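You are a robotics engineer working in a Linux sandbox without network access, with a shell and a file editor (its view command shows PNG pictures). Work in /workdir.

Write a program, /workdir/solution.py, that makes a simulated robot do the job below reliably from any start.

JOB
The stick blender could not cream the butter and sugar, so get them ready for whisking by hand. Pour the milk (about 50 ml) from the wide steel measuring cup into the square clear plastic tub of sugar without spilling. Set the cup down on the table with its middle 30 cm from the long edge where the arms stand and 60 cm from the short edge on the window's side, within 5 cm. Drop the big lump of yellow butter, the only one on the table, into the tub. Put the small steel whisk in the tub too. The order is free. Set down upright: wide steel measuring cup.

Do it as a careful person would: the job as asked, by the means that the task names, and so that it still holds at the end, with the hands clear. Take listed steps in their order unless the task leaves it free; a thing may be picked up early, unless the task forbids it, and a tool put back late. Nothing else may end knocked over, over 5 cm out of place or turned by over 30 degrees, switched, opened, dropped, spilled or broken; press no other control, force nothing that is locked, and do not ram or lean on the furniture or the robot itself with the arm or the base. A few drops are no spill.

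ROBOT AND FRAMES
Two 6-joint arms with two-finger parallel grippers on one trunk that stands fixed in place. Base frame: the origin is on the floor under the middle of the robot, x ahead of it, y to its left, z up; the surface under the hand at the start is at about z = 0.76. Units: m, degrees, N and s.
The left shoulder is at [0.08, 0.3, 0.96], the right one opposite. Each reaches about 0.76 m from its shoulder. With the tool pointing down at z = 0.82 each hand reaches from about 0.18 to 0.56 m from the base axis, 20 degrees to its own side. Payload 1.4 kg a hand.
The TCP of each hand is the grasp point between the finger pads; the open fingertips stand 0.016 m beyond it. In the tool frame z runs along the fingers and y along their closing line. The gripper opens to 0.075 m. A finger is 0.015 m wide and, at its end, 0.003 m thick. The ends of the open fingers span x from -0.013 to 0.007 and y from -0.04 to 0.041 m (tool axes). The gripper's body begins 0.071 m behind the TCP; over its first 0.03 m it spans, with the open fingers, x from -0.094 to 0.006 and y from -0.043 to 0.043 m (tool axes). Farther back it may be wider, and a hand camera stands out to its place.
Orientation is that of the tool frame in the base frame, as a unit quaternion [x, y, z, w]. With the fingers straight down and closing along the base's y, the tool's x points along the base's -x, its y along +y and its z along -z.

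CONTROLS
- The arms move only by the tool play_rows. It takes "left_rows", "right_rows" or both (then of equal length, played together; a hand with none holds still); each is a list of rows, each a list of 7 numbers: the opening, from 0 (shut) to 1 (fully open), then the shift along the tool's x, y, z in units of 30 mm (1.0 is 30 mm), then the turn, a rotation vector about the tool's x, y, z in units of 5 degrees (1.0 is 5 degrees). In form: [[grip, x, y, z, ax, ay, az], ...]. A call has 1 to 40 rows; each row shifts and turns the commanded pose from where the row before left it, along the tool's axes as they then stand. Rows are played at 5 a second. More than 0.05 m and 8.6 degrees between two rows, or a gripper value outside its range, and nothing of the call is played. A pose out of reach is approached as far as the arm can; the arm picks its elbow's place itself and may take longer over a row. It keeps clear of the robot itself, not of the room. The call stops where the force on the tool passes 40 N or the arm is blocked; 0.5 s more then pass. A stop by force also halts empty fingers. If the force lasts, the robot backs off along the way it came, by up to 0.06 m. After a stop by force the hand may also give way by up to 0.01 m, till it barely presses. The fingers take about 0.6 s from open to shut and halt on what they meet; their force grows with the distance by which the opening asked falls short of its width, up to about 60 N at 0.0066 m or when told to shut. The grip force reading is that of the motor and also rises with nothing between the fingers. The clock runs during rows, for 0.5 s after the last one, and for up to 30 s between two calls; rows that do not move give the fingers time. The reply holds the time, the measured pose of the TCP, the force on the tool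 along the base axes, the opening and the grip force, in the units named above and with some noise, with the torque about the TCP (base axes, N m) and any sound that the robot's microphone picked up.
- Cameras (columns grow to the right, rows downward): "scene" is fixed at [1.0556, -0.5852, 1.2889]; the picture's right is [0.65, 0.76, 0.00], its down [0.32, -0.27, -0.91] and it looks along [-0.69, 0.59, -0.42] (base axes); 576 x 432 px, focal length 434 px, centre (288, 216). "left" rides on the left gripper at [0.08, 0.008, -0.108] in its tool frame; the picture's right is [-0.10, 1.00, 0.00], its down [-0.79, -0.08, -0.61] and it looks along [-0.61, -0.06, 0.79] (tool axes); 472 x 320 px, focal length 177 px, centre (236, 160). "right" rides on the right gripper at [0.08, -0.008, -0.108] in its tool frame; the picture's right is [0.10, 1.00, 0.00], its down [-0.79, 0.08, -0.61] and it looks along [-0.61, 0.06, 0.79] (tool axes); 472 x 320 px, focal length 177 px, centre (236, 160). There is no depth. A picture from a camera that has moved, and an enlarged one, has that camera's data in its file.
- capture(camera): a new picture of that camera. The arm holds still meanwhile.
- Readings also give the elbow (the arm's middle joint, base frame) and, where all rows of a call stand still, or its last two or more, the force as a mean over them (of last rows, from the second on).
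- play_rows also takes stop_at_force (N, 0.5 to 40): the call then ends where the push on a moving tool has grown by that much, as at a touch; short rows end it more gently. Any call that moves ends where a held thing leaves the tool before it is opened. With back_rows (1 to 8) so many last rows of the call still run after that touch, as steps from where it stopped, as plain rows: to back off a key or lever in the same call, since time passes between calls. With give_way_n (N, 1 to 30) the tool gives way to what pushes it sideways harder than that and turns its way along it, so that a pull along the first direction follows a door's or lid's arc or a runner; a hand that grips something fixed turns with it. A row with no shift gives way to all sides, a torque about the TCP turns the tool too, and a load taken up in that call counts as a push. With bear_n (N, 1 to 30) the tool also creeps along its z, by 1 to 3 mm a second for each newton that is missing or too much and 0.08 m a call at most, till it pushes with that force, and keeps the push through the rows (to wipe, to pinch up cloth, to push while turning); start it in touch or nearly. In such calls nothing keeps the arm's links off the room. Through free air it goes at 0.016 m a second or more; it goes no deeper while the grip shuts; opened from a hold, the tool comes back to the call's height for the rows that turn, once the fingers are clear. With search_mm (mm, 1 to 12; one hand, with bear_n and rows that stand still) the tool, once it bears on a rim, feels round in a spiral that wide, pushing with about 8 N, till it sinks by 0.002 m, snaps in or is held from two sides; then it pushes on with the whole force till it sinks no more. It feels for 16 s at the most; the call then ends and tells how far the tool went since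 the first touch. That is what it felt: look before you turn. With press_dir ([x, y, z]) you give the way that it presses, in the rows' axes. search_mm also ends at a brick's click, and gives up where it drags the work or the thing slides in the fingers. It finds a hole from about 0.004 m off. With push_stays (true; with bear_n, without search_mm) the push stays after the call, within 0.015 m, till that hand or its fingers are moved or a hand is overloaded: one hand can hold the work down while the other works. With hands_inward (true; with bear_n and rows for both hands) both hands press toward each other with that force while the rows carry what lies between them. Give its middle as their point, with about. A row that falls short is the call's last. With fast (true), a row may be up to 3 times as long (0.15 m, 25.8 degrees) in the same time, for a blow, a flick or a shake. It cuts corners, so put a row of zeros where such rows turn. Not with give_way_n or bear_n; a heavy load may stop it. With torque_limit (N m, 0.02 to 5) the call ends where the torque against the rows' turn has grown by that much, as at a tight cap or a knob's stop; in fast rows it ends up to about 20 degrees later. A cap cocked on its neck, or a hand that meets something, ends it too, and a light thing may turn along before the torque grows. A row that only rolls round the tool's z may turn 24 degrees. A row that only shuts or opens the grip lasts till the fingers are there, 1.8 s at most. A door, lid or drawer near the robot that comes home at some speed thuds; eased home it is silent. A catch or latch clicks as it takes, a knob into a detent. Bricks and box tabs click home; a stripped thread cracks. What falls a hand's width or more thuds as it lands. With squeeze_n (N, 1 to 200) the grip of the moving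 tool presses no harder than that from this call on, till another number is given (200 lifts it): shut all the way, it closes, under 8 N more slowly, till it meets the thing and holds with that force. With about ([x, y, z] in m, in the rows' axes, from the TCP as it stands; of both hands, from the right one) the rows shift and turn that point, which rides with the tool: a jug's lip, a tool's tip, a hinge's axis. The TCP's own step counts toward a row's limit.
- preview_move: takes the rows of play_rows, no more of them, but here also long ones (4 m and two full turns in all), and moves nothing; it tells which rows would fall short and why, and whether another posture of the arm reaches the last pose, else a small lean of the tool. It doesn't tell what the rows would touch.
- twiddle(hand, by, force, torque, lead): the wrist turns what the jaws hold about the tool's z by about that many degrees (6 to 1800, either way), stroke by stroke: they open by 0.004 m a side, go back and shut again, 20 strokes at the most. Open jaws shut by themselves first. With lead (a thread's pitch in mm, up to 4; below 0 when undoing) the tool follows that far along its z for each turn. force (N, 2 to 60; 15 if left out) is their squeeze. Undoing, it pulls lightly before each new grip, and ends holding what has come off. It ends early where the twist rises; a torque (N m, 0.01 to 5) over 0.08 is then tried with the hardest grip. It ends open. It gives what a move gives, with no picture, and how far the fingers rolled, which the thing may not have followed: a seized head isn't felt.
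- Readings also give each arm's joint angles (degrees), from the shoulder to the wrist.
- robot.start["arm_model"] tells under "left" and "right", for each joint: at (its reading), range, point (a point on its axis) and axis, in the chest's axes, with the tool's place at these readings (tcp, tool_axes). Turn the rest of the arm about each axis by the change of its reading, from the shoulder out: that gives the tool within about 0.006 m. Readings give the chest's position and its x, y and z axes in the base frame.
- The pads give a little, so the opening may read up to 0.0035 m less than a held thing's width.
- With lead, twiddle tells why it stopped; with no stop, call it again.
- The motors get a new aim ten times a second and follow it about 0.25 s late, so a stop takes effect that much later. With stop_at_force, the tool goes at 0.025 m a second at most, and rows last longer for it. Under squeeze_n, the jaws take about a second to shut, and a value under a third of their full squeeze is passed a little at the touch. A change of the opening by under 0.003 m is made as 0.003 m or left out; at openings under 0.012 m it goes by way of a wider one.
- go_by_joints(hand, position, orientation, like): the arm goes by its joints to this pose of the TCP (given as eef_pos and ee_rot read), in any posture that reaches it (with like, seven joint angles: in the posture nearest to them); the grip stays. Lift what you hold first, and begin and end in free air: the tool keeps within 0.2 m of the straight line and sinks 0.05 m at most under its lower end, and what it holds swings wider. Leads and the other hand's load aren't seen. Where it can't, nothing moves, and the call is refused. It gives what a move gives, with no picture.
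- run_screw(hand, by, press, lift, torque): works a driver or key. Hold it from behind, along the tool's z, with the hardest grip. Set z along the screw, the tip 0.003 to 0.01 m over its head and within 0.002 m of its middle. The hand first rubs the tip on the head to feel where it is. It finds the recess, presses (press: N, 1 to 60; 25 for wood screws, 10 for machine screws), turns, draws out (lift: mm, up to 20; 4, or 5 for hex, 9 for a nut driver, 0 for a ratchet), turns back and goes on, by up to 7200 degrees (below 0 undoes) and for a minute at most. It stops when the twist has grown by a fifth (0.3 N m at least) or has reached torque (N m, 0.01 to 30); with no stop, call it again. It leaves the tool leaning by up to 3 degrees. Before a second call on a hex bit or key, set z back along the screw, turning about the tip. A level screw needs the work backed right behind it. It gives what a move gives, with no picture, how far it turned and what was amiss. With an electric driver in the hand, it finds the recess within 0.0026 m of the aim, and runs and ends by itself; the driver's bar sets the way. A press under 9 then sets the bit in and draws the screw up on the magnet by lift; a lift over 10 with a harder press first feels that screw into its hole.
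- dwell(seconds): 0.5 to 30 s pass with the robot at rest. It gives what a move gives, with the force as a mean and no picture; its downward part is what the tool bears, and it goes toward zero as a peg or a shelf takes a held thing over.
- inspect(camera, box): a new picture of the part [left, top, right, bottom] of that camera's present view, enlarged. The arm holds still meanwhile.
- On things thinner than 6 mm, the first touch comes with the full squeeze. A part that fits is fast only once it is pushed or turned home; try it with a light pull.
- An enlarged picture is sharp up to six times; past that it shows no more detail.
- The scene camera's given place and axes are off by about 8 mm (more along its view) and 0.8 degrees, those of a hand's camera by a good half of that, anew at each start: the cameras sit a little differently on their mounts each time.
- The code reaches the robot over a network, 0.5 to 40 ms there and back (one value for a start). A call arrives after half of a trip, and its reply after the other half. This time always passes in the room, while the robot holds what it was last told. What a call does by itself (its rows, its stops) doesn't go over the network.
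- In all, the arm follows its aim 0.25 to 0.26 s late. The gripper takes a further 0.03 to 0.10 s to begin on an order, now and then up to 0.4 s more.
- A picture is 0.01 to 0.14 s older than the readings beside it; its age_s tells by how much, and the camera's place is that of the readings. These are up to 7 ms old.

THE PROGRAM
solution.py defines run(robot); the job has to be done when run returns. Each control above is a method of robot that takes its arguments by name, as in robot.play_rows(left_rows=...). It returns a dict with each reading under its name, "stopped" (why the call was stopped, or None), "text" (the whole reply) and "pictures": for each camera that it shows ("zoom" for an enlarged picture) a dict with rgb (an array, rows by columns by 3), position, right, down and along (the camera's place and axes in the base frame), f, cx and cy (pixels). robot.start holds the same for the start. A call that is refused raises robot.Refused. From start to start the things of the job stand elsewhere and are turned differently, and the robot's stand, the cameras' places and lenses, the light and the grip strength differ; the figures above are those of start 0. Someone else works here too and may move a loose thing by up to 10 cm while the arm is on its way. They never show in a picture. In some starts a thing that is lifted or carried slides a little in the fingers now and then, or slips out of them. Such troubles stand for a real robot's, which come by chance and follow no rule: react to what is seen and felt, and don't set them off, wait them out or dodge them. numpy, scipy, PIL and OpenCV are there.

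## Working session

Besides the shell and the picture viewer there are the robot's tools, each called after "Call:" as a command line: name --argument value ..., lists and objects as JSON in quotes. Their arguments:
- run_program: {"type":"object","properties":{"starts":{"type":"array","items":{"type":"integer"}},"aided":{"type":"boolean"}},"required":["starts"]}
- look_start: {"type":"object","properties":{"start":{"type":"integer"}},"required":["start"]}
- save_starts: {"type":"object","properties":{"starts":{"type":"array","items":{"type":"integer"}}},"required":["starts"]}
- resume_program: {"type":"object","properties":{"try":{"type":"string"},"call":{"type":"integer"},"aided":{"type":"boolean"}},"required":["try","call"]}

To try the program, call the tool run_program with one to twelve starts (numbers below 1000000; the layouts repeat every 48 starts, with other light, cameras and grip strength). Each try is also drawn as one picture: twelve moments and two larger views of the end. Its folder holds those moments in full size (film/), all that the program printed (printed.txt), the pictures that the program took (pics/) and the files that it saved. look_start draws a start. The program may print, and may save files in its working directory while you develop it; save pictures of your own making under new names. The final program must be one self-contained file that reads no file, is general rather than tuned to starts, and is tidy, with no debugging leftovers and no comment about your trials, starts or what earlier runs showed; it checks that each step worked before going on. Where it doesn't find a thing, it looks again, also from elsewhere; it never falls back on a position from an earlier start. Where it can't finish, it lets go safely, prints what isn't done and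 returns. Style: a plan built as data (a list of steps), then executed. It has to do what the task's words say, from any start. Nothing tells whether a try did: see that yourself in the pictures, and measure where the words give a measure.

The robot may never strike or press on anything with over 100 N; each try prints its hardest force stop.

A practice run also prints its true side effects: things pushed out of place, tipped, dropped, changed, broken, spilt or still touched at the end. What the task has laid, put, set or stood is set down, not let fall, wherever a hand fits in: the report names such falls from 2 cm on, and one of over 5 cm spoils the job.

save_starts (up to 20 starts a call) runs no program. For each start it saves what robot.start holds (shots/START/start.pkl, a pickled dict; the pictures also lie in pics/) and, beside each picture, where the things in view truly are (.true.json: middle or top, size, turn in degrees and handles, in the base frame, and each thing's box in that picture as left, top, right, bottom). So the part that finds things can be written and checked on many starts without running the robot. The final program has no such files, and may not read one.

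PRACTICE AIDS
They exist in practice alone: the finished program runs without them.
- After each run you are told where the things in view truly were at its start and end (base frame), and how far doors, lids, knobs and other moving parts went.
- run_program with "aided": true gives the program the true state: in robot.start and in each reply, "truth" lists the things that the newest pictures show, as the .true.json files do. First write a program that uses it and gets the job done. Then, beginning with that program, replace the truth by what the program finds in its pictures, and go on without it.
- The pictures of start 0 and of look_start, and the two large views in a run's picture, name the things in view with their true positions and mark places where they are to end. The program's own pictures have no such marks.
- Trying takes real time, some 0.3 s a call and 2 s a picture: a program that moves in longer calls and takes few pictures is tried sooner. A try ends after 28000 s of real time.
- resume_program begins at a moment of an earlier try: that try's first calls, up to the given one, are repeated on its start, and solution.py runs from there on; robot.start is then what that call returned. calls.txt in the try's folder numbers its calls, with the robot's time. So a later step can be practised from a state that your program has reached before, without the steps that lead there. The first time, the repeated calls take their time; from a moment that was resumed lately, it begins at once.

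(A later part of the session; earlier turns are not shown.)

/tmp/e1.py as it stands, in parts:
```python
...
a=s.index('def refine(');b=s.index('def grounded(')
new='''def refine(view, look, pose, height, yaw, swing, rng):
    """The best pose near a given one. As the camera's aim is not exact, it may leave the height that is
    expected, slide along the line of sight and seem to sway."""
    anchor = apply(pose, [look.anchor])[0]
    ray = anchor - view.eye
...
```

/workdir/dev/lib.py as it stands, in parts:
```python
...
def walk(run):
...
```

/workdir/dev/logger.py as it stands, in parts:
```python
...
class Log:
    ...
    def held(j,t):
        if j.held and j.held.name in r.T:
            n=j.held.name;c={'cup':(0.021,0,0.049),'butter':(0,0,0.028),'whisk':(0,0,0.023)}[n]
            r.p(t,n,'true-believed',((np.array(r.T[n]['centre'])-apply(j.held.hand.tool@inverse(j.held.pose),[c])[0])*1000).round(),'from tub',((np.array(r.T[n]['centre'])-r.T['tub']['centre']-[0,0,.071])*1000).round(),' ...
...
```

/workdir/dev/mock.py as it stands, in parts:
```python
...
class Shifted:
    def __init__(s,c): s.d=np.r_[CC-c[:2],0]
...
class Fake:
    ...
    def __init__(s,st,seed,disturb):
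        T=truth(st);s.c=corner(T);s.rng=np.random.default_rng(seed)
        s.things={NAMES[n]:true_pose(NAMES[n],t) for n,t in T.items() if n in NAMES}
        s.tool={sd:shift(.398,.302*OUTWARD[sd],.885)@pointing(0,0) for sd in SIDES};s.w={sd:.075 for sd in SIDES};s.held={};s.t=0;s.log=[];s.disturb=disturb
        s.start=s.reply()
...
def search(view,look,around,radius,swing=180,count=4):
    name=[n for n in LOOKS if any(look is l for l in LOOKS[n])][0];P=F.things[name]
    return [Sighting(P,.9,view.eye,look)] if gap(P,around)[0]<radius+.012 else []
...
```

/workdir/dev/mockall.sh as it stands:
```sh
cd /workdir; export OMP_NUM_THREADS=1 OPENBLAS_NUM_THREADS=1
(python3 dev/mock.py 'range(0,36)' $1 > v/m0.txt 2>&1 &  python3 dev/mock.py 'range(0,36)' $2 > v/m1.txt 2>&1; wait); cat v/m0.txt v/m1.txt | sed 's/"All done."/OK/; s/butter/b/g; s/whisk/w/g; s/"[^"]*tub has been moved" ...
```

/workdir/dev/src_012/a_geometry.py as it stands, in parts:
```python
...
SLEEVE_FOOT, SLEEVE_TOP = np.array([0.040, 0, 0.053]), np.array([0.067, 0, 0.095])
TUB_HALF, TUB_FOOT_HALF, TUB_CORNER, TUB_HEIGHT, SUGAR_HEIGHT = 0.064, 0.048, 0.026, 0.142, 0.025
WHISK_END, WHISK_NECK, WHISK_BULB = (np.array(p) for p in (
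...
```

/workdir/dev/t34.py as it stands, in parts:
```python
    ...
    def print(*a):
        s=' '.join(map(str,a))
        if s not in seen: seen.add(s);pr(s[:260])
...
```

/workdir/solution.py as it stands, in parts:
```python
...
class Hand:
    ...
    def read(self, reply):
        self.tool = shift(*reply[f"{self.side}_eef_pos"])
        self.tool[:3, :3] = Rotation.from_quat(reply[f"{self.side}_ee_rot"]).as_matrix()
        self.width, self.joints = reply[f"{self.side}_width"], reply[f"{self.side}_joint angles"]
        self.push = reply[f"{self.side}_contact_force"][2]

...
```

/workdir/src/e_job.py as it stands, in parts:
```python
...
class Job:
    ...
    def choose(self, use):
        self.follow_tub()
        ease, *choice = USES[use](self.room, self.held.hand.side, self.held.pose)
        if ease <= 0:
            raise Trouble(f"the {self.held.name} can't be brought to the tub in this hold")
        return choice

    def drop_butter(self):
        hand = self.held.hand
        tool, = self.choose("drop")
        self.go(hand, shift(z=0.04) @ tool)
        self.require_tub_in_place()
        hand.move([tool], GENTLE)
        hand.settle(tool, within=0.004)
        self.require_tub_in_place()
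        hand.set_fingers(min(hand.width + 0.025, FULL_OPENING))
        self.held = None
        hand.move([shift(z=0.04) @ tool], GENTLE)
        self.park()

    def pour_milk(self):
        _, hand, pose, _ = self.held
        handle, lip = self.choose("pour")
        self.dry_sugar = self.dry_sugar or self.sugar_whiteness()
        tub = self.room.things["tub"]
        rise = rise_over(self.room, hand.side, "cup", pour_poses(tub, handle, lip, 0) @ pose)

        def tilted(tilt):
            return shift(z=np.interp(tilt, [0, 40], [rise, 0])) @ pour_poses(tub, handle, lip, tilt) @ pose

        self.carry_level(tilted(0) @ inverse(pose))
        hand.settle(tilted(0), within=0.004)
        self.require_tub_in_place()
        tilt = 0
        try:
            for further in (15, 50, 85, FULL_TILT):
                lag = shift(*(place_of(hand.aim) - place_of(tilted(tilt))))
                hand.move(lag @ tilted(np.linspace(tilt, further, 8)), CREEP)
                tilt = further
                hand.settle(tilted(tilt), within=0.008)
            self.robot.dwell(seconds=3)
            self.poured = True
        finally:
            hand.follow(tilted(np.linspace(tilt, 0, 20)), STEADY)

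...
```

```bash
cd /workdir; cat src/c_planning.py; cat dev/mock.py
```

```text
# ---------------------------------------------------------------- planning
# Poses are rated by their ease: 1 where joints and surroundings leave plenty of room,
# 0 where they leave none.

AMPLE_DEGREES, AMPLE_ROOM, ENOUGH = 20.0, 0.03, 0.2
SIGHT = {"butter": ((0, 0, 0.025), 0.25, 13), "cup": ((0.01, 0, 0.04), 0.26, 10), "whisk": ((0, 0, 0.012), 0.29, 20)}
PARK = {side: shift(0.31, 0.38 * OUTWARD[side], 1.05) @ pointing(-38 * OUTWARD[side], 44) for side in SIDES}

LIFT = {"butter": 0.045, "cup": 0.033, "whisk": 0.045}

Hold = namedtuple("Hold", "pose liking opening serves")
Grip = namedtuple("Grip", "side hold relay")


class Room:
    """What stands on the table, and how much room it leaves to the arms."""

    def __init__(self):
        self.things = {}
        self.clutter = None
        self.edge = None
        self.goal = None
        self.butter_in_tub = None
        self.parked = {side: arm_balls(side, joints_for(side, PARK[side])[0], FULL_OPENING) for side in SIDES}

    def distance(self, points, skip=()):
        """From points to the nearest obstacle other than the table top."""
        nearest = self.thing_distance(points, skip)
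        return nearest if self.clutter is None else np.minimum(nearest, self.clutter.distance(points))

    def thing_distance(self, points, skip=()):
        """From points to the robot's stand or the nearest of the job's things."""
        nearest = np.hypot(np.maximum(0, points[..., 0] - 0.17), np.maximum(0, points[..., 2] - 0.9))
        for name, pose in self.things.items():
            if name in skip:
                continue
            if name == "tub":
                nearest = np.minimum(nearest, tub_distance(pose, points))
                continue
            close = np.linalg.norm(points - place_of(pose), axis=-1) < 0.22
            offsets = points[close][:, None] - apply(pose, BALLS[name][:, :3])
            apart = (np.sqrt(np.einsum("ijk,ijk->ij", offsets, offsets)) - BALLS[name][:, 3]).min(-1)
            nearest[close] = np.minimum(nearest[close], apart)
        return nearest

    def clearance(self, side, joints, opening, skip=(), load=None, lifted=False):
        """The room round an arm in postures (n, 6); load holds a carried thing's balls in the tool frame."""
        centres, radii = arm_balls(side, joints, opening)
        over_table = centres[..., 2] - TABLE - radii + 0.008
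        room = over_table[:, 0 if lifted else 4:].min(-1)
        if load is not None:
            carried = apply(arm_frames(side, joints)[-1], load[:, :3])
            room = np.minimum(room, (self.distance(carried, skip) - load[:, 3]).min(-1) + 0.008)
            if lifted:
                room = np.minimum(room, (carried[..., 2] - TABLE - load[:, 3]).min(-1) + 0.008)
        others, sizes = self.parked[OTHER[side]]
        to_other = np.linalg.norm(centres[:, -12:, None] - others[-12:], axis=-1) - sizes[-12:] - radii[-12:, None]
        return np.minimum.reduce([room, (self.distance(centres, skip) - radii).min(-1), to_other.min((1, 2)) - 0.02])

    def ease(self, side, tools, opening, skip=(), load=None):
        joints, spare = joints_for(side, tools.reshape(-1, 4, 4))
        ease = np.minimum(spare / AMPLE_DEGREES, 1.0)
        usable = np.flatnonzero(ease > 0)
        for first in range(0, len(usable), 2000):
            chunk = usable[first:first + 2000]
            ease[chunk] = np.minimum(ease[chunk], self.clearance(side, joints[chunk], opening, skip, load) / AMPLE_ROOM)
        return ease.reshape(tools.shape[:-2])

    def way_ease(self, side, ways, opening, skip=(), load=None):
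        """The least ease along each way (..., poses, 4, 4); a jump of the joints rules a way out."""
        joints, spare = joints_for(side, ways)
        ease = np.minimum(spare.min(-1) / AMPLE_DEGREES, 1.0)
        ease[np.abs(np.diff(joints, axis=-2)).max((-1, -2)) > 90] = -1.0
        usable = ease > 0
        ease[usable] = self.ease(side, ways[usable], opening, skip, load).min(-1)
        return ease


def load_of(name, hold):
    """The balls of a held thing in the tool frame."""
    return np.c_[apply(inverse(hold), BALLS[name][:, :3]), BALLS[name][:, 3]]


def holds_for(name):
    """The ways to hold a thing."""
    def family(poses, liking, opening, serves=True):
        return [Hold(pose, like, opening, serves) for pose, like in zip(poses, liking)]

    if name == "cup":
        lean, flip = mesh([-45, -30, -15, 0, 15, 30, 45, 52, 58, 64], [0, 180])
        poses = shift(*(SLEEVE_FOOT + SLEEVE_TOP) / 2) @ pointing(180, lean) @ turn("z", flip) @ shift(0.006, 0, 0.004)
        liking, natural = 1 - np.abs(lean - 45) / 250, (lean > 0) & (flip == 0)
        holds = family(poses[natural], liking[natural], 0.05) + family(poses[~natural], liking[~natural], 0.05, False)
        azimuth, lean = mesh([-40, -20, 0, 20, 40, 145, 160, 180, 200, 215], [0, 15, 28, 40])
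        poses = shift(z=0.024) @ pointing(azimuth, lean) @ shift(x=0.005)
        hand, handle = hand_balls(FULL_OPENING), BALLS["cup"][-4:]
        apart = np.linalg.norm(apply(poses, hand[:, :3])[:, :, None] - handle[:, :3], axis=-1)
        clear = (apart - hand[:, 3:] - handle[:, 3]).min((1, 2)) > 0.006
        return holds + family(poses[clear], 0.55 - lean[clear] / 400, FULL_OPENING, False)
    if name == "whisk":
        lean, flip, roll = mesh([-40, -30, -20, -10, 0, 10, 20, 30, 40], [0, 180], [-24, -12, 0, 12, 24])
        poses = shift(-0.07, 0, 0.011) @ turn("x", roll) @ pointing(0, lean) @ turn("z", flip) @ shift(0.003, 0, -0.006)
        liking = 1 - np.abs(lean) / 400 - np.abs(roll) / 100
        plain = lean % 20 == 0
        return family(poses, liking, 0.045) + family(shift(0.04, 0, 0.003) @ poses[plain], liking[plain] - 0.4, 0.045, False)
    azimuth, lean, roll = mesh(np.arange(0, 360, 90), [-30, -15, 0, 15, 30, 40], [-15, 0, 15])
    poses = shift(z=0.024) @ turn("z", azimuth) @ turn("x", roll) @ pointing(0, lean) @ shift(x=0.005)
    liking, broad = 1 - np.abs(lean) / 200 - np.abs(roll) / 100, azimuth % 180 == 0
    return family(poses[broad], liking[broad], 0.066) + family(poses[~broad], liking[~broad] - 0.3, FULL_OPENING)


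def look_pose(name, thing, hold):
    """The tool, turned as for the grasp, where its camera has the thing in clear view."""
    point, distance, angle = SIGHT[name]
    in_tool = apply(inverse(hold), [point])[0]
    wanted = CAMERA_IN_TOOL + distance * turn("y", -angle)[:3, 2]
    return thing @ hold @ shift(*(in_tool - wanted))


def vantage(room, side, point, nearest):
    """A tool pose from which the hand's camera looks down on a point, or None."""
    heading = np.degrees(np.arctan2(*(point - arm_base(side))[1::-1]))
    swing, lean, distance = mesh([-40, -20, 0, 20, 40], np.arange(-10, 60, 10), nearest + np.array([0, 0.04, 0.09, 0.16]))
    in_tool = CAMERA_IN_TOOL + distance[:, None] * turn("y", -12)[:3, 2]
    tools = shift(*point) @ pointing(heading + swing, lean) @ shift(*-in_tool.T)
    ease = room.ease(side, tools, FULL_OPENING)
    best = np.argmax(np.minimum(ease, 0.6) - lean / 200 - 2 * distance - np.abs(swing) / 1000)
    return tools[best] if ease[best] > ENOUGH else None


def grasp_ease(room, side, name, things, hold):
    """The ease of looking at, grasping and lifting a thing at each of its poses."""
    grasp, look = things @ hold.pose, look_pose(name, things, hold.pose)
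    ways = np.stack([look, grasp @ shift(z=-0.04), grasp, shift(z=0.06) @ grasp], -3)
    return room.way_ease(side, ways, hold.opening, skip=[name])


def pour_poses(tub, handle, lip, tilt):
    """The cup, tilted over the tub's middle at the rim's point that lies `lip` round from the handle."""
    clear = TUB_HEIGHT + 0.04 + 0.8 * CUP_HEIGHT * np.maximum(np.cos(np.radians(tilt)), 0)
    return (shift(*place_of(tub)) @ turn("z", handle + lip) @ shift(-0.012, 0, clear) @ turn("y", tilt)
            @ shift(-CUP_RADIUS, 0, -CUP_HEIGHT) @ turn("z", -lip))


FULL_TILT = 115.0

# How far a held thing keeps above its pose at the tub while it is brought there: at least, and if the arm can.
RISE = {"cup": (0.015, 0.04), "whisk": (0.148, 0.19)}


def rise_over(room, side, name, tool):
    """How high the arm can hold a thing above a tool pose at the tub."""
    rises = np.linspace(*RISE[name], 6)
    ease = np.minimum.accumulate(room.ease(side, shift(z=rises) @ tool, 0.016, skip=[name]))
    return rises[max(0, np.count_nonzero(ease > ENOUGH) - 1)]


def best_pour(room, side, hold):
    """(ease, handle azimuth, lip angle) of the easiest pour."""
    handle, lip = mesh(np.arange(0, 360, 8), [-130, -115, -100, -85, 85, 100, 115, 130])
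    ways = pour_poses(room.things["tub"], handle[:, None], lip[:, None], np.linspace(0, FULL_TILT, 7)) @ hold
    ways = np.concatenate([shift(z=RISE["cup"][0]) @ ways[:, :1], ways], 1)
    ease = room.way_ease(side, ways, 0.014, skip=["cup"])
    best = np.argmax(ease + joints_for(side, ways)[1].min(-1) / 400)
    return ease[best], handle[best], lip[best]


def best_stand(room, side, hold):
    """(ease, pose) for the cup at its goal, giving way a little to anything that stands there."""
    yaw, dx, dy = mesh(np.arange(0, 360, 10), [-0.02, 0, 0.02], [-0.02, 0, 0.02])
    stands = on_table(room.goal[0] + dx, room.goal[1] + dy, yaw) @ shift(x=-0.01)
    tools = stands @ hold
    ways = np.stack([shift(z=0.1) @ tools, tools, tools @ shift(z=-0.06)], -3)
    ease = room.way_ease(side, ways, 0.05, skip=["cup"], load=load_of("cup", hold))
    best = np.argmax(np.minimum(ease, 0.5) - 10 * np.hypot(dx, dy) + joints_for(side, ways)[1].min(-1) / 400)
    return ease[best], stands[best]


def best_drop(room, side, hold):
    """(ease, tool pose) for letting the butter go in the tub's mouth."""
    tub = room.things["tub"]
    heading = np.degrees(np.arctan2(*(place_of(tub) - arm_base(side))[1::-1]))
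    azimuth, lean, height = mesh(heading + np.array([-20, 0, 20]), np.arange(20, 90, 10), [0.025, 0.04, 0.055])
    middle = apply(inverse(hold), [(0, 0, 0.026)])[0]
    tools = shift(*place_of(tub)) @ shift(z=TUB_HEIGHT + height) @ pointing(azimuth, lean) @ shift(*-middle)
    ways = np.stack([shift(z=0.04) @ tools, tools], -3)
    ease = room.way_ease(side, ways, 0.055, skip=["butter"])
    best = np.argmax(np.minimum(ease, 0.8) - 4 * height - lean / 1000 - np.abs(azimuth - heading) / 1000)
    return ease[best], tools[best]


def best_insertion(room, side, hold):
    """(ease, tool pose) for the whisk with its wires on the sugar and its handle leaning to the rim."""
    tub = room.things["tub"]
    azimuth, lean, spin = mesh(np.arange(0, 360, 15), [14, 22, 28], np.arange(0, 360, 15))
    bulbs = shift(*place_of(tub)) @ turn("z", azimuth) @ shift(0.018, 0, 0.012 + 0.023)
    tools = bulbs @ turn("y", 90 - lean) @ turn("x", spin) @ turn("y", 4.4) @ shift(*-WHISK_BULB) @ hold
    least, ample = (shift(z=rise) @ tools for rise in RISE["whisk"])
    ways = np.stack([least, tools, tools @ shift(z=-0.04)], -3)
    ease = room.way_ease(side, ways, 0.035, skip=["whisk"])
    merit = ease - np.abs(lean - 22) / 100 + 0.3 * (joints_for(side, ample)[1] > ENOUGH * AMPLE_DEGREES) * (ease > ENOUGH)
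    if room.butter_in_tub is not None:
        merit += 8 * np.linalg.norm(place_of(bulbs)[:, :2] - room.butter_in_tub[:2], axis=-1) * (ease > ENOUGH)
    best = np.argmax(merit + joints_for(side, ways)[1].min(-1) / 400)
    return ease[best], tools[best]


USES = {"pour": best_pour, "stand": best_stand, "drop": best_drop, "insert": best_insertion}


def use_ease(room, use, side, hold):
    return USES[use](room, side, hold)[0] if use else 1.0


def stands_free(room, name, poses):
    """Whether a thing at each of the poses leaves room for fingers round it, and is well on the table."""
    balls = BALLS[name]
    centres = apply(poses, balls[:, :3])
    apart = (room.distance(centres, skip=[name]) - balls[:, 3]).min(-1)
    return (apart > 0.04) & ((centres[..., 0] - balls[:, 3]).min(-1) > room.edge + 0.03)


def free_spots(room, name, here):
    """Poses on the near part of the table where a thing can be set down to be grasped anew."""
    x, y, yaw = mesh(room.edge + np.array([0.08, 0.14, 0.2, 0.26]), np.arange(-0.36, 0.37, 0.08), np.arange(0, 360, 30))
    spots = np.concatenate([on_table(x, y, yaw), here @ turn("z", np.arange(30, 360, 30))])
    return spots[stands_free(room, name, spots)]


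def plan_grip(room, name, use, enough):
    """Which hand takes a thing how, or None; relay is where to set it down first if no hold serves the use."""
    options = [(side, hold) for side in SIDES for hold in holds_for(name)]
    here = room.things[name]
    liking = np.array([hold.liking for _, hold in options])
    now = np.array([grasp_ease(room, side, name, here[None], hold)[0] for side, hold in options])
    serves = np.array([use_ease(room, use, side, hold.pose) if hold.serves and (ease > 0 or hold.liking > 0.89) else -1.0
                       for ease, (side, hold) in zip(now, options)])

    def merit(ease):
        return np.where(ease > enough, np.minimum(ease, 0.7), ease - 3)

    direct = merit(np.minimum(now, serves)) + liking
    best = np.argmax(direct)
    firsts, finals = np.flatnonzero(now > enough), np.flatnonzero(serves > 1.5 * enough)
    if min(now[best], serves[best]) < 1.5 * enough and len(firsts) and len(finals):
        spots = free_spots(room, name, here)
        there = {k: grasp_ease(room, options[k][0], name, spots, options[k][1]) for k in {*firsts, *finals}}
        worth = np.max([merit(np.minimum(there[k], serves[k])) + liking[k] for k in finals], 0)
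        handy = np.hypot(spots[:, 0, 3] - room.edge - 0.12, np.abs(spots[:, 1, 3]) - 0.15)
        worth = np.where(worth > 0, worth + 1, -5 * handy)
        worth -= 0.6 * np.linalg.norm(place_of(spots) - place_of(here), axis=-1)
        worth -= np.abs(wrap(yaw_of(spots) - yaw_of(here))) / 1500
        relays = np.array([merit(np.minimum(now[k], there[k])) + liking[k] + worth for k in firsts])
        for k, spot in zip(*np.unravel_index(np.argsort(-relays.ravel())[:60], relays.shape)):
            side, hold = options[firsts[k]]
            if (relays[k, spot] > (2 if direct[best] > 0 else 0)
                    and best_level_way(room, name, side, hold.pose, here, spots[spot])[0] > 0.75 * enough):
                return Grip(side, hold, spots[spot])
    return Grip(*options[best], None) if direct[best] > 0 else None


def joint_way(side, start, end):
    """Tool poses on the way on which all joints turn evenly."""
    first, last = joints_for(side, start)[0], joints_for(side, end)[0]
    count = int(np.abs(last - first).max() / 4) + 2
    return arm_frames(side, np.linspace(first, last, count))[-1]


def free_way(room, side, start, end, opening, load=None):
    """A way of the tool from start to end that keeps clear of everything."""
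    def rated(stops):
        way = np.concatenate([joint_way(side, a, b) for a, b in zip(stops, stops[1:])])
        clear = room.clearance(side, joints_for(side, way)[0], opening, load=load, lifted=True)
        travelled = np.r_[0, np.cumsum(np.linalg.norm(np.diff(place_of(way), axis=0), axis=-1))]
        wanted = np.minimum(0.035, np.minimum(clear[0] + travelled / 6, clear[-1] + (travelled[-1] - travelled) / 6))
        return np.maximum(wanted - clear - 0.002, 0).max(), travelled[-1], way

    lack, _, way = rated([start, end])
    if lack == 0:
        return way

    def eased(pose):
        joints = joints_for(side, pose)[0]
        poses = [pose, shift(z=0.06) @ pose, pose @ shift(z=-0.06)]
        poses += [arm_frames(side, joints - [0, rise, 0, 0, 0, 0])[-1] for rise in (12, 28)]
        return [p for p in poses if p is pose or joints_for(side, p)[1] > 2]

    ways = [rated([start, a, b, end]) for a in eased(start) for b in eased(end)]
    ways += [rated([start, a, PARK[side], b, end]) for a in eased(start)[::2] for b in eased(end)[::2]]
    lack, _, way = min(ways, key=lambda w: 100 * w[0] + w[1])
    if lack > 0.02:
        raise Trouble("no clear way for the hand")
    return way


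def best_level_way(room, name, side, hold, start, end):
    """(ease, way of the tool) on which a held thing keeps upright: up, across round the arm's base, down."""
    def polar(pose):
        x, y, _ = place_of(pose) - arm_base(side)
        return np.array([np.hypot(x, y), np.degrees(np.arctan2(y, x)), yaw_of(pose), pose[2, 3]])

    first, last = polar(start), polar(end)
    heights = TABLE + np.array([LIFT[name], 0.07, 0.12, TUB_HEIGHT + 0.03])
    leave, arrive, pull, extra = (v[:, None] for v in mesh(
        np.unique(np.maximum(heights, first[3])), np.unique(np.maximum(heights, last[3])), [0, 0.05, 0.1], [0, -360, 360]))
    t = np.linspace(0, 1, 25)
    radius = first[0] + t * (last[0] - first[0]) - pull * np.sin(np.pi * t)
    angle = first[1] + t * (last[1] - first[1])
    yaw = first[2] + t * (wrap(last[2] - first[2]) + extra)
    top = np.maximum(leave, arrive)
    height = top - (top - leave) * np.maximum(0, 1 - 2 * t) - (top - arrive) * np.maximum(0, 2 * t - 1)
    across = shift(*arm_base(side)[:2], height) @ turn("z", angle) @ shift(x=radius) @ turn("z", yaw - angle)
    ease = room.way_ease(side, across @ hold, 0.02, [name], load_of(name, hold))
    best = np.argmax(np.minimum(ease, 0.7) - (top + (leave + arrive) / 4 + pull + np.abs(extra) / 1000)[:, 0])
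    return ease[best], np.concatenate([across[best], [end]]) @ hold
import sys,time,os,traceback
sys.path.insert(0,'/workdir/dev')
exec(open('dev/lib.py').read())
from reg import truth,corner
def real_clutter(run):
    vs=[];
    for i,n,k,o,S in walk(run):
        if n=='capture' and k['camera']!='scene' and re.match(r'(find|survey)',k['tag']):
            vs.append(View(o['pictures'][k['camera']],[c for s in SIDES for c in gripper_covers(S['tool'][s],S['width'][s])]));last=S
    r=Room();r.edge=last['corner'][0];r.things={k:true_pose(k,t) for k,t in last['T'].items()}
    return Clutter(vs,r),last['corner']
CL,CC=real_clutter(os.environ.get('CL','runs/008_start0'))
class Shifted:
    def __init__(s,c): s.d=np.r_[CC-c[:2],0]
    def distance(s,p): return CL.distance(p+s.d)
    def leave_out(s,r): return False
class Fake:
    class Refused(Exception): pass
    def __init__(s,st,seed,disturb):
        T=truth(st);s.c=corner(T);s.rng=np.random.default_rng(seed)
        s.things={NAMES[n]:true_pose(NAMES[n],t) for n,t in T.items() if n in NAMES}
        s.tool={sd:shift(.398,.302*OUTWARD[sd],.885)@pointing(0,0) for sd in SIDES};s.w={sd:.075 for sd in SIDES};s.held={};s.t=0;s.log=[];s.disturb=disturb
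        s.start=s.reply()
    def reply(s,stopped=None):
        o={'stopped':stopped}
        for sd in SIDES:
            o[sd+'_eef_pos']=place_of(s.tool[sd]).tolist();o[sd+'_ee_rot']=Rotation.from_matrix(s.tool[sd][:3,:3]).as_quat().tolist();o[sd+'_width']=s.w[sd];o[sd+'_joint angles']=[0]*7;o[sd+'_contact_force']=[0,0,0]
        return o
    def play_rows(s,left_rows=None,right_rows=None,**k):
        sd='left' if left_rows else 'right';rows=left_rows or right_rows;assert len(rows)<=40
        for r in rows:
            assert np.linalg.norm(r[1:4])*.03<=.05 and np.linalg.norm(r[4:])*5<=8.6,r
            P=shift(*np.array(r[1:4])*.03);P[:3,:3]=Rotation.from_rotvec(np.array(r[4:])*5,degrees=True).as_matrix();n=s.tool[sd]@P;s.t+=.2
            if joints_for(sd,n)[1]<-3: s.log.append('UNREACH');return s.reply('out of reach')
            if 'stop_at_force' in k and sd in s.held and (n@inverse(s.held[sd][1]))[2,3]<TABLE-.002 and s.held[sd][0]=='cup': return s.reply('force')
            s.tool[sd]=n
            if sd in s.held: s.things[s.held[sd][0]]=n@inverse(s.held[sd][1])
        g=rows[-1][0]*.075;s.t+=.5
        if g==0 and sd not in s.held:
            s.w[sd]=0
            for nm in('butter','cup','whisk'):
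                b=apply(s.things[nm],BALLS[nm][:,:3]);d=np.linalg.norm(b-place_of(s.tool[sd]),axis=1)
                if d.min()<.022: s.held[sd]=(nm,inverse(s.things[nm])@s.tool[sd]);s.w[sd]={'butter':.034,'whisk':.014}.get(nm,.0164 if d.argmin()>11 else .058)
        elif g>0:
            s.w[sd]=g
            if sd in s.held:
                nm=s.held.pop(sd)[0];P=s.things[nm]
                if gap(on_table(*place_of(P)[:2]),s.things['tub'])[0]<.06: s.things[nm]=shift(9,9,0);s.log.append(nm+' in')
                else: s.things[nm]=on_table(*place_of(P)[:2],yaw_of(P));s.log.append(f'{nm} down')
        return s.reply()
    def go_by_joints(s,**k): return s.reply()
    def dwell(s,seconds): s.t+=seconds;return s.reply()
    def maybe_move(s,nm,p):
        if s.disturb and s.rng.random()<p:
            for _ in range(50):
                a=s.rng.uniform(0,6.28);P=shift(*s.rng.uniform(.04,.1)*np.array([np.cos(a),np.sin(a)]))@s.things[nm]@turn('z',s.rng.uniform(-20,20))
                r=Room();r.things={k:v for k,v in s.things.items() if k!=nm};r.clutter=Shifted(s.c);B=BALLS.get(nm,np.array([[0,0,.07,.075]]));c=apply(P,B[:,:3])
                if (r.distance(c)-B[:,3]).min()>.025 and (c[:,0]-B[:,3]).min()>s.c[0]+.01: s.things[nm]=P;s.log.append('MOVED '+nm);return
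class FV:
    def __init__(s,e): s.eye=e
def ev(me,camera,box=None):
    me.robot.t+=.3
    return FV(np.array([1.05,-.58,1.29]) if camera=='scene' else apply(me.hands[camera].tool,[CAMERA_IN_TOOL])[0])
def es(me,camera,view,name,around,radius,tub=None):
    R=me.robot;P=R.things[name]
    if gap(P,around)[0]>radius: return None
    return Sighting(shift(*R.rng.normal(0,.003,2))@P@turn('z',R.rng.normal(0,2)),.9,view.eye,LOOKS[name][0])
Eyes.view=ev;Eyes.sight=es
def search(view,look,around,radius,swing=180,count=4):
    name=[n for n in LOOKS if any(look is l for l in LOOKS[n])][0];P=F.things[name]
    return [Sighting(P,.9,view.eye,look)] if gap(P,around)[0]<radius+.012 else []
def table_edge(view,inside,outward,span,length): return -F.c[0] if outward[0] else F.c[1]
Clutter=lambda v,r:Shifted(F.c)
Job.butter_is_in_tub=lambda j:'butter in' in F.log
Job.whisk_is_in_tub=lambda j:'whisk in' in F.log
Job.sugar_whiteness=lambda j:{'scene':1+j.poured}
PLAN[:]=[st._replace(check=getattr(Job,st.check.__name__)) for st in PLAN]
_ci=Job.close_in
def ci(j,hand,name,*a): F.maybe_move(name,.2);return _ci(j,hand,name,*a)
Job.close_in=ci
_ch=Job.choose
def ch(j,use): v=_ch(j,use);F.maybe_move('tub',.1);return v
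Job.choose=ch
if __name__=='__main__':
  for st in eval(sys.argv[1]):
    F=Fake(st,st+int(sys.argv[2])*100,int(sys.argv[2]));t=time.time();out=[];pr=print;print=lambda *a:F.log.append('"'+' '.join(a)+'"')
    try: run(F)
    except Exception: F.log.append(' | '.join(traceback.format_exc().strip().split(chr(10))[-4:]))
    print=pr;print(st,f'robot {F.t:.0f}s cpu {time.time()-t:.0f}s',((place_of(F.things['cup'])[:2]-F.c[:2]-[.3,-.6])*1000).round(),'; '.join(F.log),flush=True)
```

```bash
cd /workdir; python3 - <<'E'
import re
p='dev/mock.py';s=open(p).read()
s=s.replace("def __init__(s,e): s.eye=e","def __init__(s,e): s.eye=e;s.cached={}")
s=s.replace("def search(view,look,around,radius,swing=180,count=4):","def search(view,look,around,radius,swing=180,count=4,height=None):")
open(p,'w').write(s)
E
time sh dev/mockall.sh 0 1; python3 -m pyflakes solution.py 2>&1 | head; grep -n "open(\|pickle\|truth\|print(" solution.py; free -m
```

```text
72
python3.13: No module named pyflakes
1554:                print(f"{step.what}: {trouble}")
1562:            print(f"{step.what}: {trouble}")
1574:        print(f"Not done: {step.what}")
1576:        print("All done.")
               total        used        free      shared  buff/cache   available
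Mem:            3984         342        3301          13         572        3642
Swap:              0           0           0
real	1m7.571s
user	2m1.300s
sys	0m0.264s
```

```bash
cd /workdir; python3 - <<'E'
import ast,re,collections
src=open('solution.py').read();t=ast.parse(src)
names=collections.Counter(re.findall(r'[A-Za-z_]\w*',src))
defs=[]
for n in ast.walk(t):
    if isinstance(n,(ast.FunctionDef,ast.ClassDef)): defs.append(n.name)
for n in t.body:
    if isinstance(n,ast.Assign):
        for x in ast.walk(n.targets[0]):
            if isinstance(x,ast.Name): defs.append(x.id)
    if isinstance(n,(ast.Import,ast.ImportFrom)):
        defs+= [a.asname or a.name for a in n.names]
print([d for d in defs if names[d]<2])
for f in ast.walk(t):
    if isinstance(f,ast.FunctionDef):
        st={x.id for x in ast.walk(f) if isinstance(x,ast.Name) and isinstance(x.ctx,ast.Store)}|{a.arg for a in f.args.args}
        ld={x.id for x in ast.walk(f) if isinstance(x,ast.Name) and isinstance(x.ctx,ast.Load)}
        u=st-ld-{'_','self'}
        if u: print(f.name,u)
print(max(len(l) for l in src.split('\n')))
E
cp solution.py dev/solution_016.py; cat > dev/rss.sh <<'E'
while true; do echo "$(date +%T) $(free -m | awk 'NR==2{print $3}') $(ps -eo rss,comm --sort=-rss | sed -n 2,4p | awk '{printf "%d ",$1/1024}')"; sleep 20; done
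E
nohup sh dev/rss.sh > v/rss.txt 2>&1 &
echo started
```

```text
['run', 'SUGAR_HEIGHT']
tub_parts {'eye'}
insert_whisk {'pose'}
132
started
```

```bash
cd /workdir; sed -i 's/TUB_HALF, TUB_FOOT_HALF, TUB_CORNER, TUB_HEIGHT, SUGAR_HEIGHT = 0.064, 0.048, 0.026, 0.142, 0.025/TUB_HALF, TUB_FOOT_HALF, TUB_CORNER, TUB_HEIGHT = 0.064, 0.048, 0.026, 0.142/' src/a_geometry.py
python3 - <<'E'
p='src/e_job.py';s=open(p).read()
old='''        _, hand, pose, _ = self.held
        tool, = self.choose("insert")'''
assert old in s
s=s.replace(old,'''        hand = self.held.hand
        tool, = self.choose("insert")''')
open(p,'w').write(s)
E
sh dev/build.sh; grep -n "SUGAR_HEIGHT" solution.py dev/lib.py dev/mock.py; python3 dev/mock.py 'range(0,3)' 0; cp solution.py dev/solution_016.py
```

```text
1576 solution.py
0 robot 215s cpu 2s [8. 6.] butter in; cup down; cup down; whisk down; whisk in; "All done."
1 robot 217s cpu 2s [8. 6.] butter in; cup down; cup down; whisk down; whisk in; "All done."
2 robot 184s cpu 1s [8. 6.] butter in; cup down; cup down; whisk in; "All done."
```

Call:
run_program --starts '[36,37,38,39,40,41]'

```text
start 36: the program ran to its end; ended at 143 s after 176 calls; force stops 0; side effects: none; picture: runs/016_start36/film.png
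truly, at the start (base frame, m): butter piece middle [0.209, 0.178, 0.789], turned 35.0 degrees; clear plastic tub middle [0.455, 0.326, 0.831], turned -43.0 degrees; wide steel measuring cup middle [0.321, 0.388, 0.808], turned -84.0 degrees; baking table top [0.445, 0.573, 0.76], turned -45.0 degrees; small steel whisk middle [0.457, -0.03, 0.782], turned 92.0 degrees; sponge middle [0.601, -0.106, 0.776]; salt mill plunger middle [0.578, 0.437, 0.878], slid to -0.0 (shut 0.0, open 0.016); steel salt mill middle [0.578, 0.437, 0.812], turned -45.0 degrees; strawberry middle [0.654, 0.449, 0.781], turned 78.0 degrees; strawberry middle [0.656, 0.483, 0.78], turned -25.0 degrees; strawberry middle [0.683, 0.414, 0.781], turned 53.0 degrees; strawberry middle [0.676, 0.465, 0.797], turned 5.0 degrees; strawberry middle [0.683, 0.44, 0.784], turned 116.0 degrees; green flour bag middle [0.457, 0.674, 0.872]; strawberry middle [0.721, 0.406, 0.78], turned -89.0 degrees; teal dish middle [0.708, 0.461, 0.781], turned -45.0 degrees
truly, at the end (base frame, m): butter piece middle [0.209, 0.178, 0.789], turned 35.0 degrees; clear plastic tub middle [0.455, 0.326, 0.831], turned -43.0 degrees; wide steel measuring cup middle [0.321, 0.388, 0.808], turned -84.0 degrees; baking table top [0.445, 0.573, 0.76], turned -45.0 degrees; small steel whisk middle [0.457, -0.03, 0.782], turned 92.0 degrees; salt mill plunger middle [0.578, 0.437, 0.878], slid to -0.0 (shut 0.0, open 0.016); steel salt mill middle [0.578, 0.437, 0.812], turned -45.0 degrees; green flour bag middle [0.457, 0.674, 0.872]; strawberry middle [0.654, 0.449, 0.781], turned 78.0 degrees; strawberry middle [0.656, 0.483, 0.78], turned -25.0 degrees; strawberry middle [0.676, 0.465, 0.797], turned 5.0 degrees
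truly, parts that move: salt mill plunger slides from 0 (shut) to 16 (open) mm: -0 at the start, -0 to -0 on the way, -0 at the end
find the things and the table's edges: the table's edges were not found
find the things and the table's edges: the table's edges were not found
find the things and the table's edges: the table's edges were not found
find the things and the table's edges: the table's edges were not found
Not done: find the things and the table's edges
Not done: drop the butter into the tub
Not done: pour the milk into the tub
Not done: set the cup down at its place
Not done: put the whisk into the tub
Not done: take the hands clear

start 37: the program ran to its end; ended at 277 s after 207 calls; force stops 0; side effects: none; picture: runs/016_start37/film.png
truly, at the start (base frame, m): butter piece middle [0.412, -0.047, 0.789], turned -112.0 degrees; clear plastic tub middle [0.582, 0.043, 0.831], turned -103.0 degrees; wide steel measuring cup middle [0.451, 0.284, 0.808], turned 130.0 degrees; baking table top [0.77, 0.14, 0.76], turned -90.0 degrees; small steel whisk middle [0.597, -0.295, 0.783], turned 5.0 degrees; sponge middle [0.4, -0.45, 0.776]; large glass mixing bowl middle [0.704, -0.467, 0.813], turned -90.0 degrees; kitchen scale middle [0.695, 0.47, 0.769], turned -90.0 degrees; salt mill plunger middle [0.768, -0.049, 0.878], slid to -0.0 (shut 0.0, open 0.016)
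truly, at the end (base frame, m): butter piece middle [0.599, 0.057, 0.793], turned -117.0 degrees; clear plastic tub middle [0.582, 0.043, 0.831], turned -103.0 degrees; wide steel measuring cup middle [0.585, 0.214, 0.808], turned -60.0 degrees; baking table top [0.77, 0.14, 0.76], turned -90.0 degrees; small steel whisk middle [0.549, 0.024, 0.876], turned 74.0 degrees; sponge middle [0.4, -0.45, 0.776]; kitchen scale tare button middle [0.609, 0.415, 0.779], slid to -0.0 (shut 0.0, open 0.002)
truly, parts that move: salt mill plunger slides from 0 (shut) to 16 (open) mm: -0 at the start, -0 to -0 on the way, -0 at the end; kitchen scale tare button slides from 0 (shut) to 2 (open) mm: -0 at the start, -0 to -0 on the way, -0 at the end; dial turns from 0 (shut) to 355 (open) degrees: 0 at the start, 0 to 0 on the way, 0 at the end
All done.

start 38: the program ran to its end; ended at 867 s after 661 calls; force stops 0; side effects: none; picture: runs/016_start38/film.png
truly, at the start (base frame, m): butter piece middle [0.469, -0.149, 0.789], turned 146.0 degrees; clear plastic tub middle [0.701, -0.175, 0.831], turned 81.0 degrees; wide steel measuring cup middle [0.474, -0.023, 0.808], turned 151.0 degrees; small steel whisk middle [0.435, -0.395, 0.783], turned -35.0 degrees; sponge middle [0.45, -0.55, 0.776]; kitchen scale tare button middle [0.659, 0.315, 0.779], slid to -0.0 (shut 0.0, open 0.002); kitchen scale middle [0.745, 0.37, 0.769], turned -90.0 degrees; dial middle [0.66, 0.6, 0.808], turned to 0.0 degrees (shut 0.0, open 355.0); kitchen timer middle [0.66, 0.6, 0.777], turned -90.0 degrees; salt mill plunger middle [0.818, -0.149, 0.878], slid to -0.0 (shut 0.0, open 0.016)
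truly, at the end (base frame, m): butter piece middle [0.72, -0.212, 0.802], turned 118.0 degrees; clear plastic tub middle [0.705, -0.183, 0.831], turned 73.0 degrees; wide steel measuring cup middle [0.629, 0.124, 0.808], turned -50.0 degrees; baking table top [0.82, 0.04, 0.76], turned -90.0 degrees; small steel whisk middle [0.719, -0.177, 0.862], turned -157.0 degrees; sponge middle [0.45, -0.55, 0.776]
truly, parts that move: kitchen scale tare button slides from 0 (shut) to 2 (open) mm: -0 at the start, -0 to -0 on the way, -0 at the end; dial turns from 0 (shut) to 355 (open) degrees: 0 at the start, 0 to 0 on the way, 0 at the end; salt mill plunger slides from 0 (shut) to 16 (open) mm: -0 at the start, -0 to -0 on the way, -0 at the end
drop the butter into the tub: no hand can take the butter where it is
drop the butter into the tub: the butter was not found where a hand can take it
drop the butter into the tub: the butter was not found where a hand can take it
put the whisk into the tub: the right hand stopped: stopped in row 6 (right hand): the held thing left the tool; the commanded pose is now the measured one
put the whisk into the tub: the right hand stopped: stopped in row 6 (right hand): the held thing left the tool; the commanded pose is now the measured one
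Not done: drop the butter into the tub
Not done: pour the milk into the tub

start 39: the program ran to its end; ended at 233 s after 181 calls; force stops 0; side effects: none; picture: runs/016_start39/film.png
truly, at the start (base frame, m): butter piece middle [0.415, -0.128, 0.789], turned 21.0 degrees; clear plastic tub middle [0.607, -0.13, 0.831], turned -37.0 degrees; wide steel measuring cup middle [0.409, 0.045, 0.808], turned 50.0 degrees; baking table top [0.77, 0.14, 0.76], turned -90.0 degrees; small steel whisk middle [0.365, -0.285, 0.783], turned -133.0 degrees; sponge middle [0.4, -0.45, 0.776]; large glass mixing bowl middle [0.704, -0.467, 0.813], turned -90.0 degrees; kitchen scale middle [0.695, 0.47, 0.769], turned -90.0 degrees; salt mill plunger middle [0.768, -0.049, 0.878], slid to -0.0 (shut 0.0, open 0.016)
truly, at the end (base frame, m): butter piece middle [0.605, -0.111, 0.795], turned -81.0 degrees; clear plastic tub middle [0.607, -0.13, 0.831], turned -37.0 degrees; wide steel measuring cup middle [0.585, 0.19, 0.808], turned -50.0 degrees; baking table top [0.77, 0.14, 0.76], turned -90.0 degrees; small steel whisk middle [0.602, -0.107, 0.86], turned -69.0 degrees; sponge middle [0.4, -0.45, 0.776]; kitchen scale tare button middle [0.609, 0.415, 0.779], slid to -0.0 (shut 0.0, open 0.002)
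truly, parts that move: salt mill plunger slides from 0 (shut) to 16 (open) mm: -0 at the start, -0 to -0 on the way, -0 at the end; kitchen scale tare button slides from 0 (shut) to 2 (open) mm: -0 at the start, -0 to -0 on the way, -0 at the end; dial turns from 0 (shut) to 355 (open) degrees: 0 at the start, 0 to 0 on the way, 0 at the end
All done.

start 40: the program ran to its end; ended at 552 s after 488 calls; force stops 0; side effects: none; picture: runs/016_start40/film.png
truly, at the start (base frame, m): butter piece middle [0.418, -0.234, 0.789], turned -45.0 degrees; clear plastic tub middle [0.565, -0.118, 0.831], turned 122.0 degrees; wide steel measuring cup middle [0.418, 0.024, 0.808], turned 154.0 degrees; small steel whisk middle [0.468, -0.319, 0.783], turned 171.0 degrees; sponge middle [0.45, -0.55, 0.776]; kitchen scale middle [0.745, 0.37, 0.769], turned -90.0 degrees; dial middle [0.66, 0.6, 0.808], turned to 0.0 degrees (shut 0.0, open 355.0); kitchen timer middle [0.66, 0.6, 0.777], turned -90.0 degrees; salt mill plunger middle [0.818, -0.149, 0.878], slid to -0.0 (shut 0.0, open 0.016)
truly, at the end (base frame, m): butter piece middle [0.584, -0.084, 0.791], turned -84.0 degrees; clear plastic tub middle [0.588, -0.105, 0.831], turned 118.0 degrees; wide steel measuring cup middle [0.617, 0.111, 0.808], turned -118.0 degrees; baking table top [0.82, 0.04, 0.76], turned -90.0 degrees; small steel whisk middle [0.58, -0.116, 0.867], turned -166.0 degrees; sponge middle [0.45, -0.55, 0.776]; kitchen scale tare button middle [0.659, 0.315, 0.779], slid to -0.0 (shut 0.0, open 0.002)
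truly, parts that move: dial turns from 0 (shut) to 355 (open) degrees: 0 at the start, 0 to 0 on the way, 0 at the end; salt mill plunger slides from 0 (shut) to 16 (open) mm: -0 at the start, -0 to -0 on the way, -0 at the end; kitchen scale tare button slides from 0 (shut) to 2 (open) mm: -0 at the start, -0 to -0 on the way, -0 at the end
put the whisk into the tub: the tub has been moved
put the whisk into the tub: the whisk was not found where a hand can take it
put the whisk into the tub: the whisk was not found where a hand can take it
Not done: put the whisk into the tub

start 41: the program ran to its end; ended at 232 s after 188 calls; force stops 0; side effects: none; picture: runs/016_start41/film.png
truly, at the start (base frame, m): butter piece middle [0.397, -0.035, 0.789], turned 33.0 degrees; clear plastic tub middle [0.531, 0.035, 0.831], turned -28.0 degrees; wide steel measuring cup middle [0.418, 0.236, 0.808], turned -156.0 degrees; baking table top [0.82, 0.14, 0.76], turned -90.0 degrees; small steel whisk middle [0.621, -0.22, 0.783], turned 14.0 degrees; sponge middle [0.45, -0.45, 0.776]; large glass mixing bowl middle [0.754, -0.467, 0.813], turned -90.0 degrees; kitchen scale middle [0.745, 0.47, 0.769], turned -90.0 degrees; steel serving spoon middle [0.802, -0.46, 0.833], turned -173.0 degrees
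truly, at the end (base frame, m): butter piece middle [0.533, 0.001, 0.796], turned -65.0 degrees; clear plastic tub middle [0.532, 0.034, 0.831], turned -28.0 degrees; wide steel measuring cup middle [0.628, 0.202, 0.808], turned -91.0 degrees; baking table top [0.82, 0.14, 0.76], turned -90.0 degrees; small steel whisk middle [0.527, 0.005, 0.86], turned 85.0 degrees; sponge middle [0.45, -0.45, 0.776]; kitchen scale tare button middle [0.659, 0.415, 0.779], slid to -0.0 (shut 0.0, open 0.002)
truly, parts that move: kitchen scale tare button slides from 0 (shut) to 2 (open) mm: -0 at the start, -0 to -0 on the way, -0 at the end; salt mill plunger slides from 0 (shut) to 16 (open) mm: -0 at the start, -0 to -0 on the way, -0 at the end; dial turns from 0 (shut) to 355 (open) degrees: 0 at the start, 0 to 0 on the way, 0 at the end
All done.
```

```bash
cd /workdir; ls runs | tail -8; for s in 36 37 38 39 40 41; do echo "$s: $(ls runs/016_start$s/pics | wc -l) $(stat -c %y runs/016_start$s/printed.txt runs/016_start$s/film.png | cut -c12-19 | tr '\n' ' ')"; done; awk 'NR%20==0' v/rss.txt
```

```text
015_start3
015_start9
016_start36
016_start37
016_start38
016_start39
016_start40
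016_start41
36: 294 00:23:34 00:00:00 
37: 184 00:58:35 00:00:00 
38: 610 02:55:38 00:00:00 
39: 164 00:57:20 00:00:00 
40: 608 01:17:21 00:00:00 
41: 182 01:01:31 00:00:00 
00:21:57 1118 188 179 165 
00:28:37 1012 188 179 165 
00:35:18 1003 188 179 165 
00:41:58 1012 188 179 165 
00:48:38 1001 188 179 165 
00:55:18 1001 188 179 165 
01:01:59 610 179 165 17 
01:08:39 583 179 165 17 
01:15:20 604 202 165 17 
01:22:00 409 165 17 16 
01:28:41 414 165 17 16 
01:35:21 412 165 17 16 
01:42:02 390 154 17 16 
01:48:42 423 184 17 16 
01:55:22 421 155 17 16 
02:02:03 421 155 17 16 
02:08:43 420 155 17 16 
02:15:23 390 146 17 16 
02:22:03 392 139 17 16 
02:28:44 390 142 17 16 
02:35:24 420 175 17 16 
02:42:04 422 175 17 16 
02:48:45 422 175 17 16 
02:55:25 421 175 17 16 
03:02:05 293 17 16 14 
03:08:46 294 17 16 14 
03:15:26 285 17 13 4 
```

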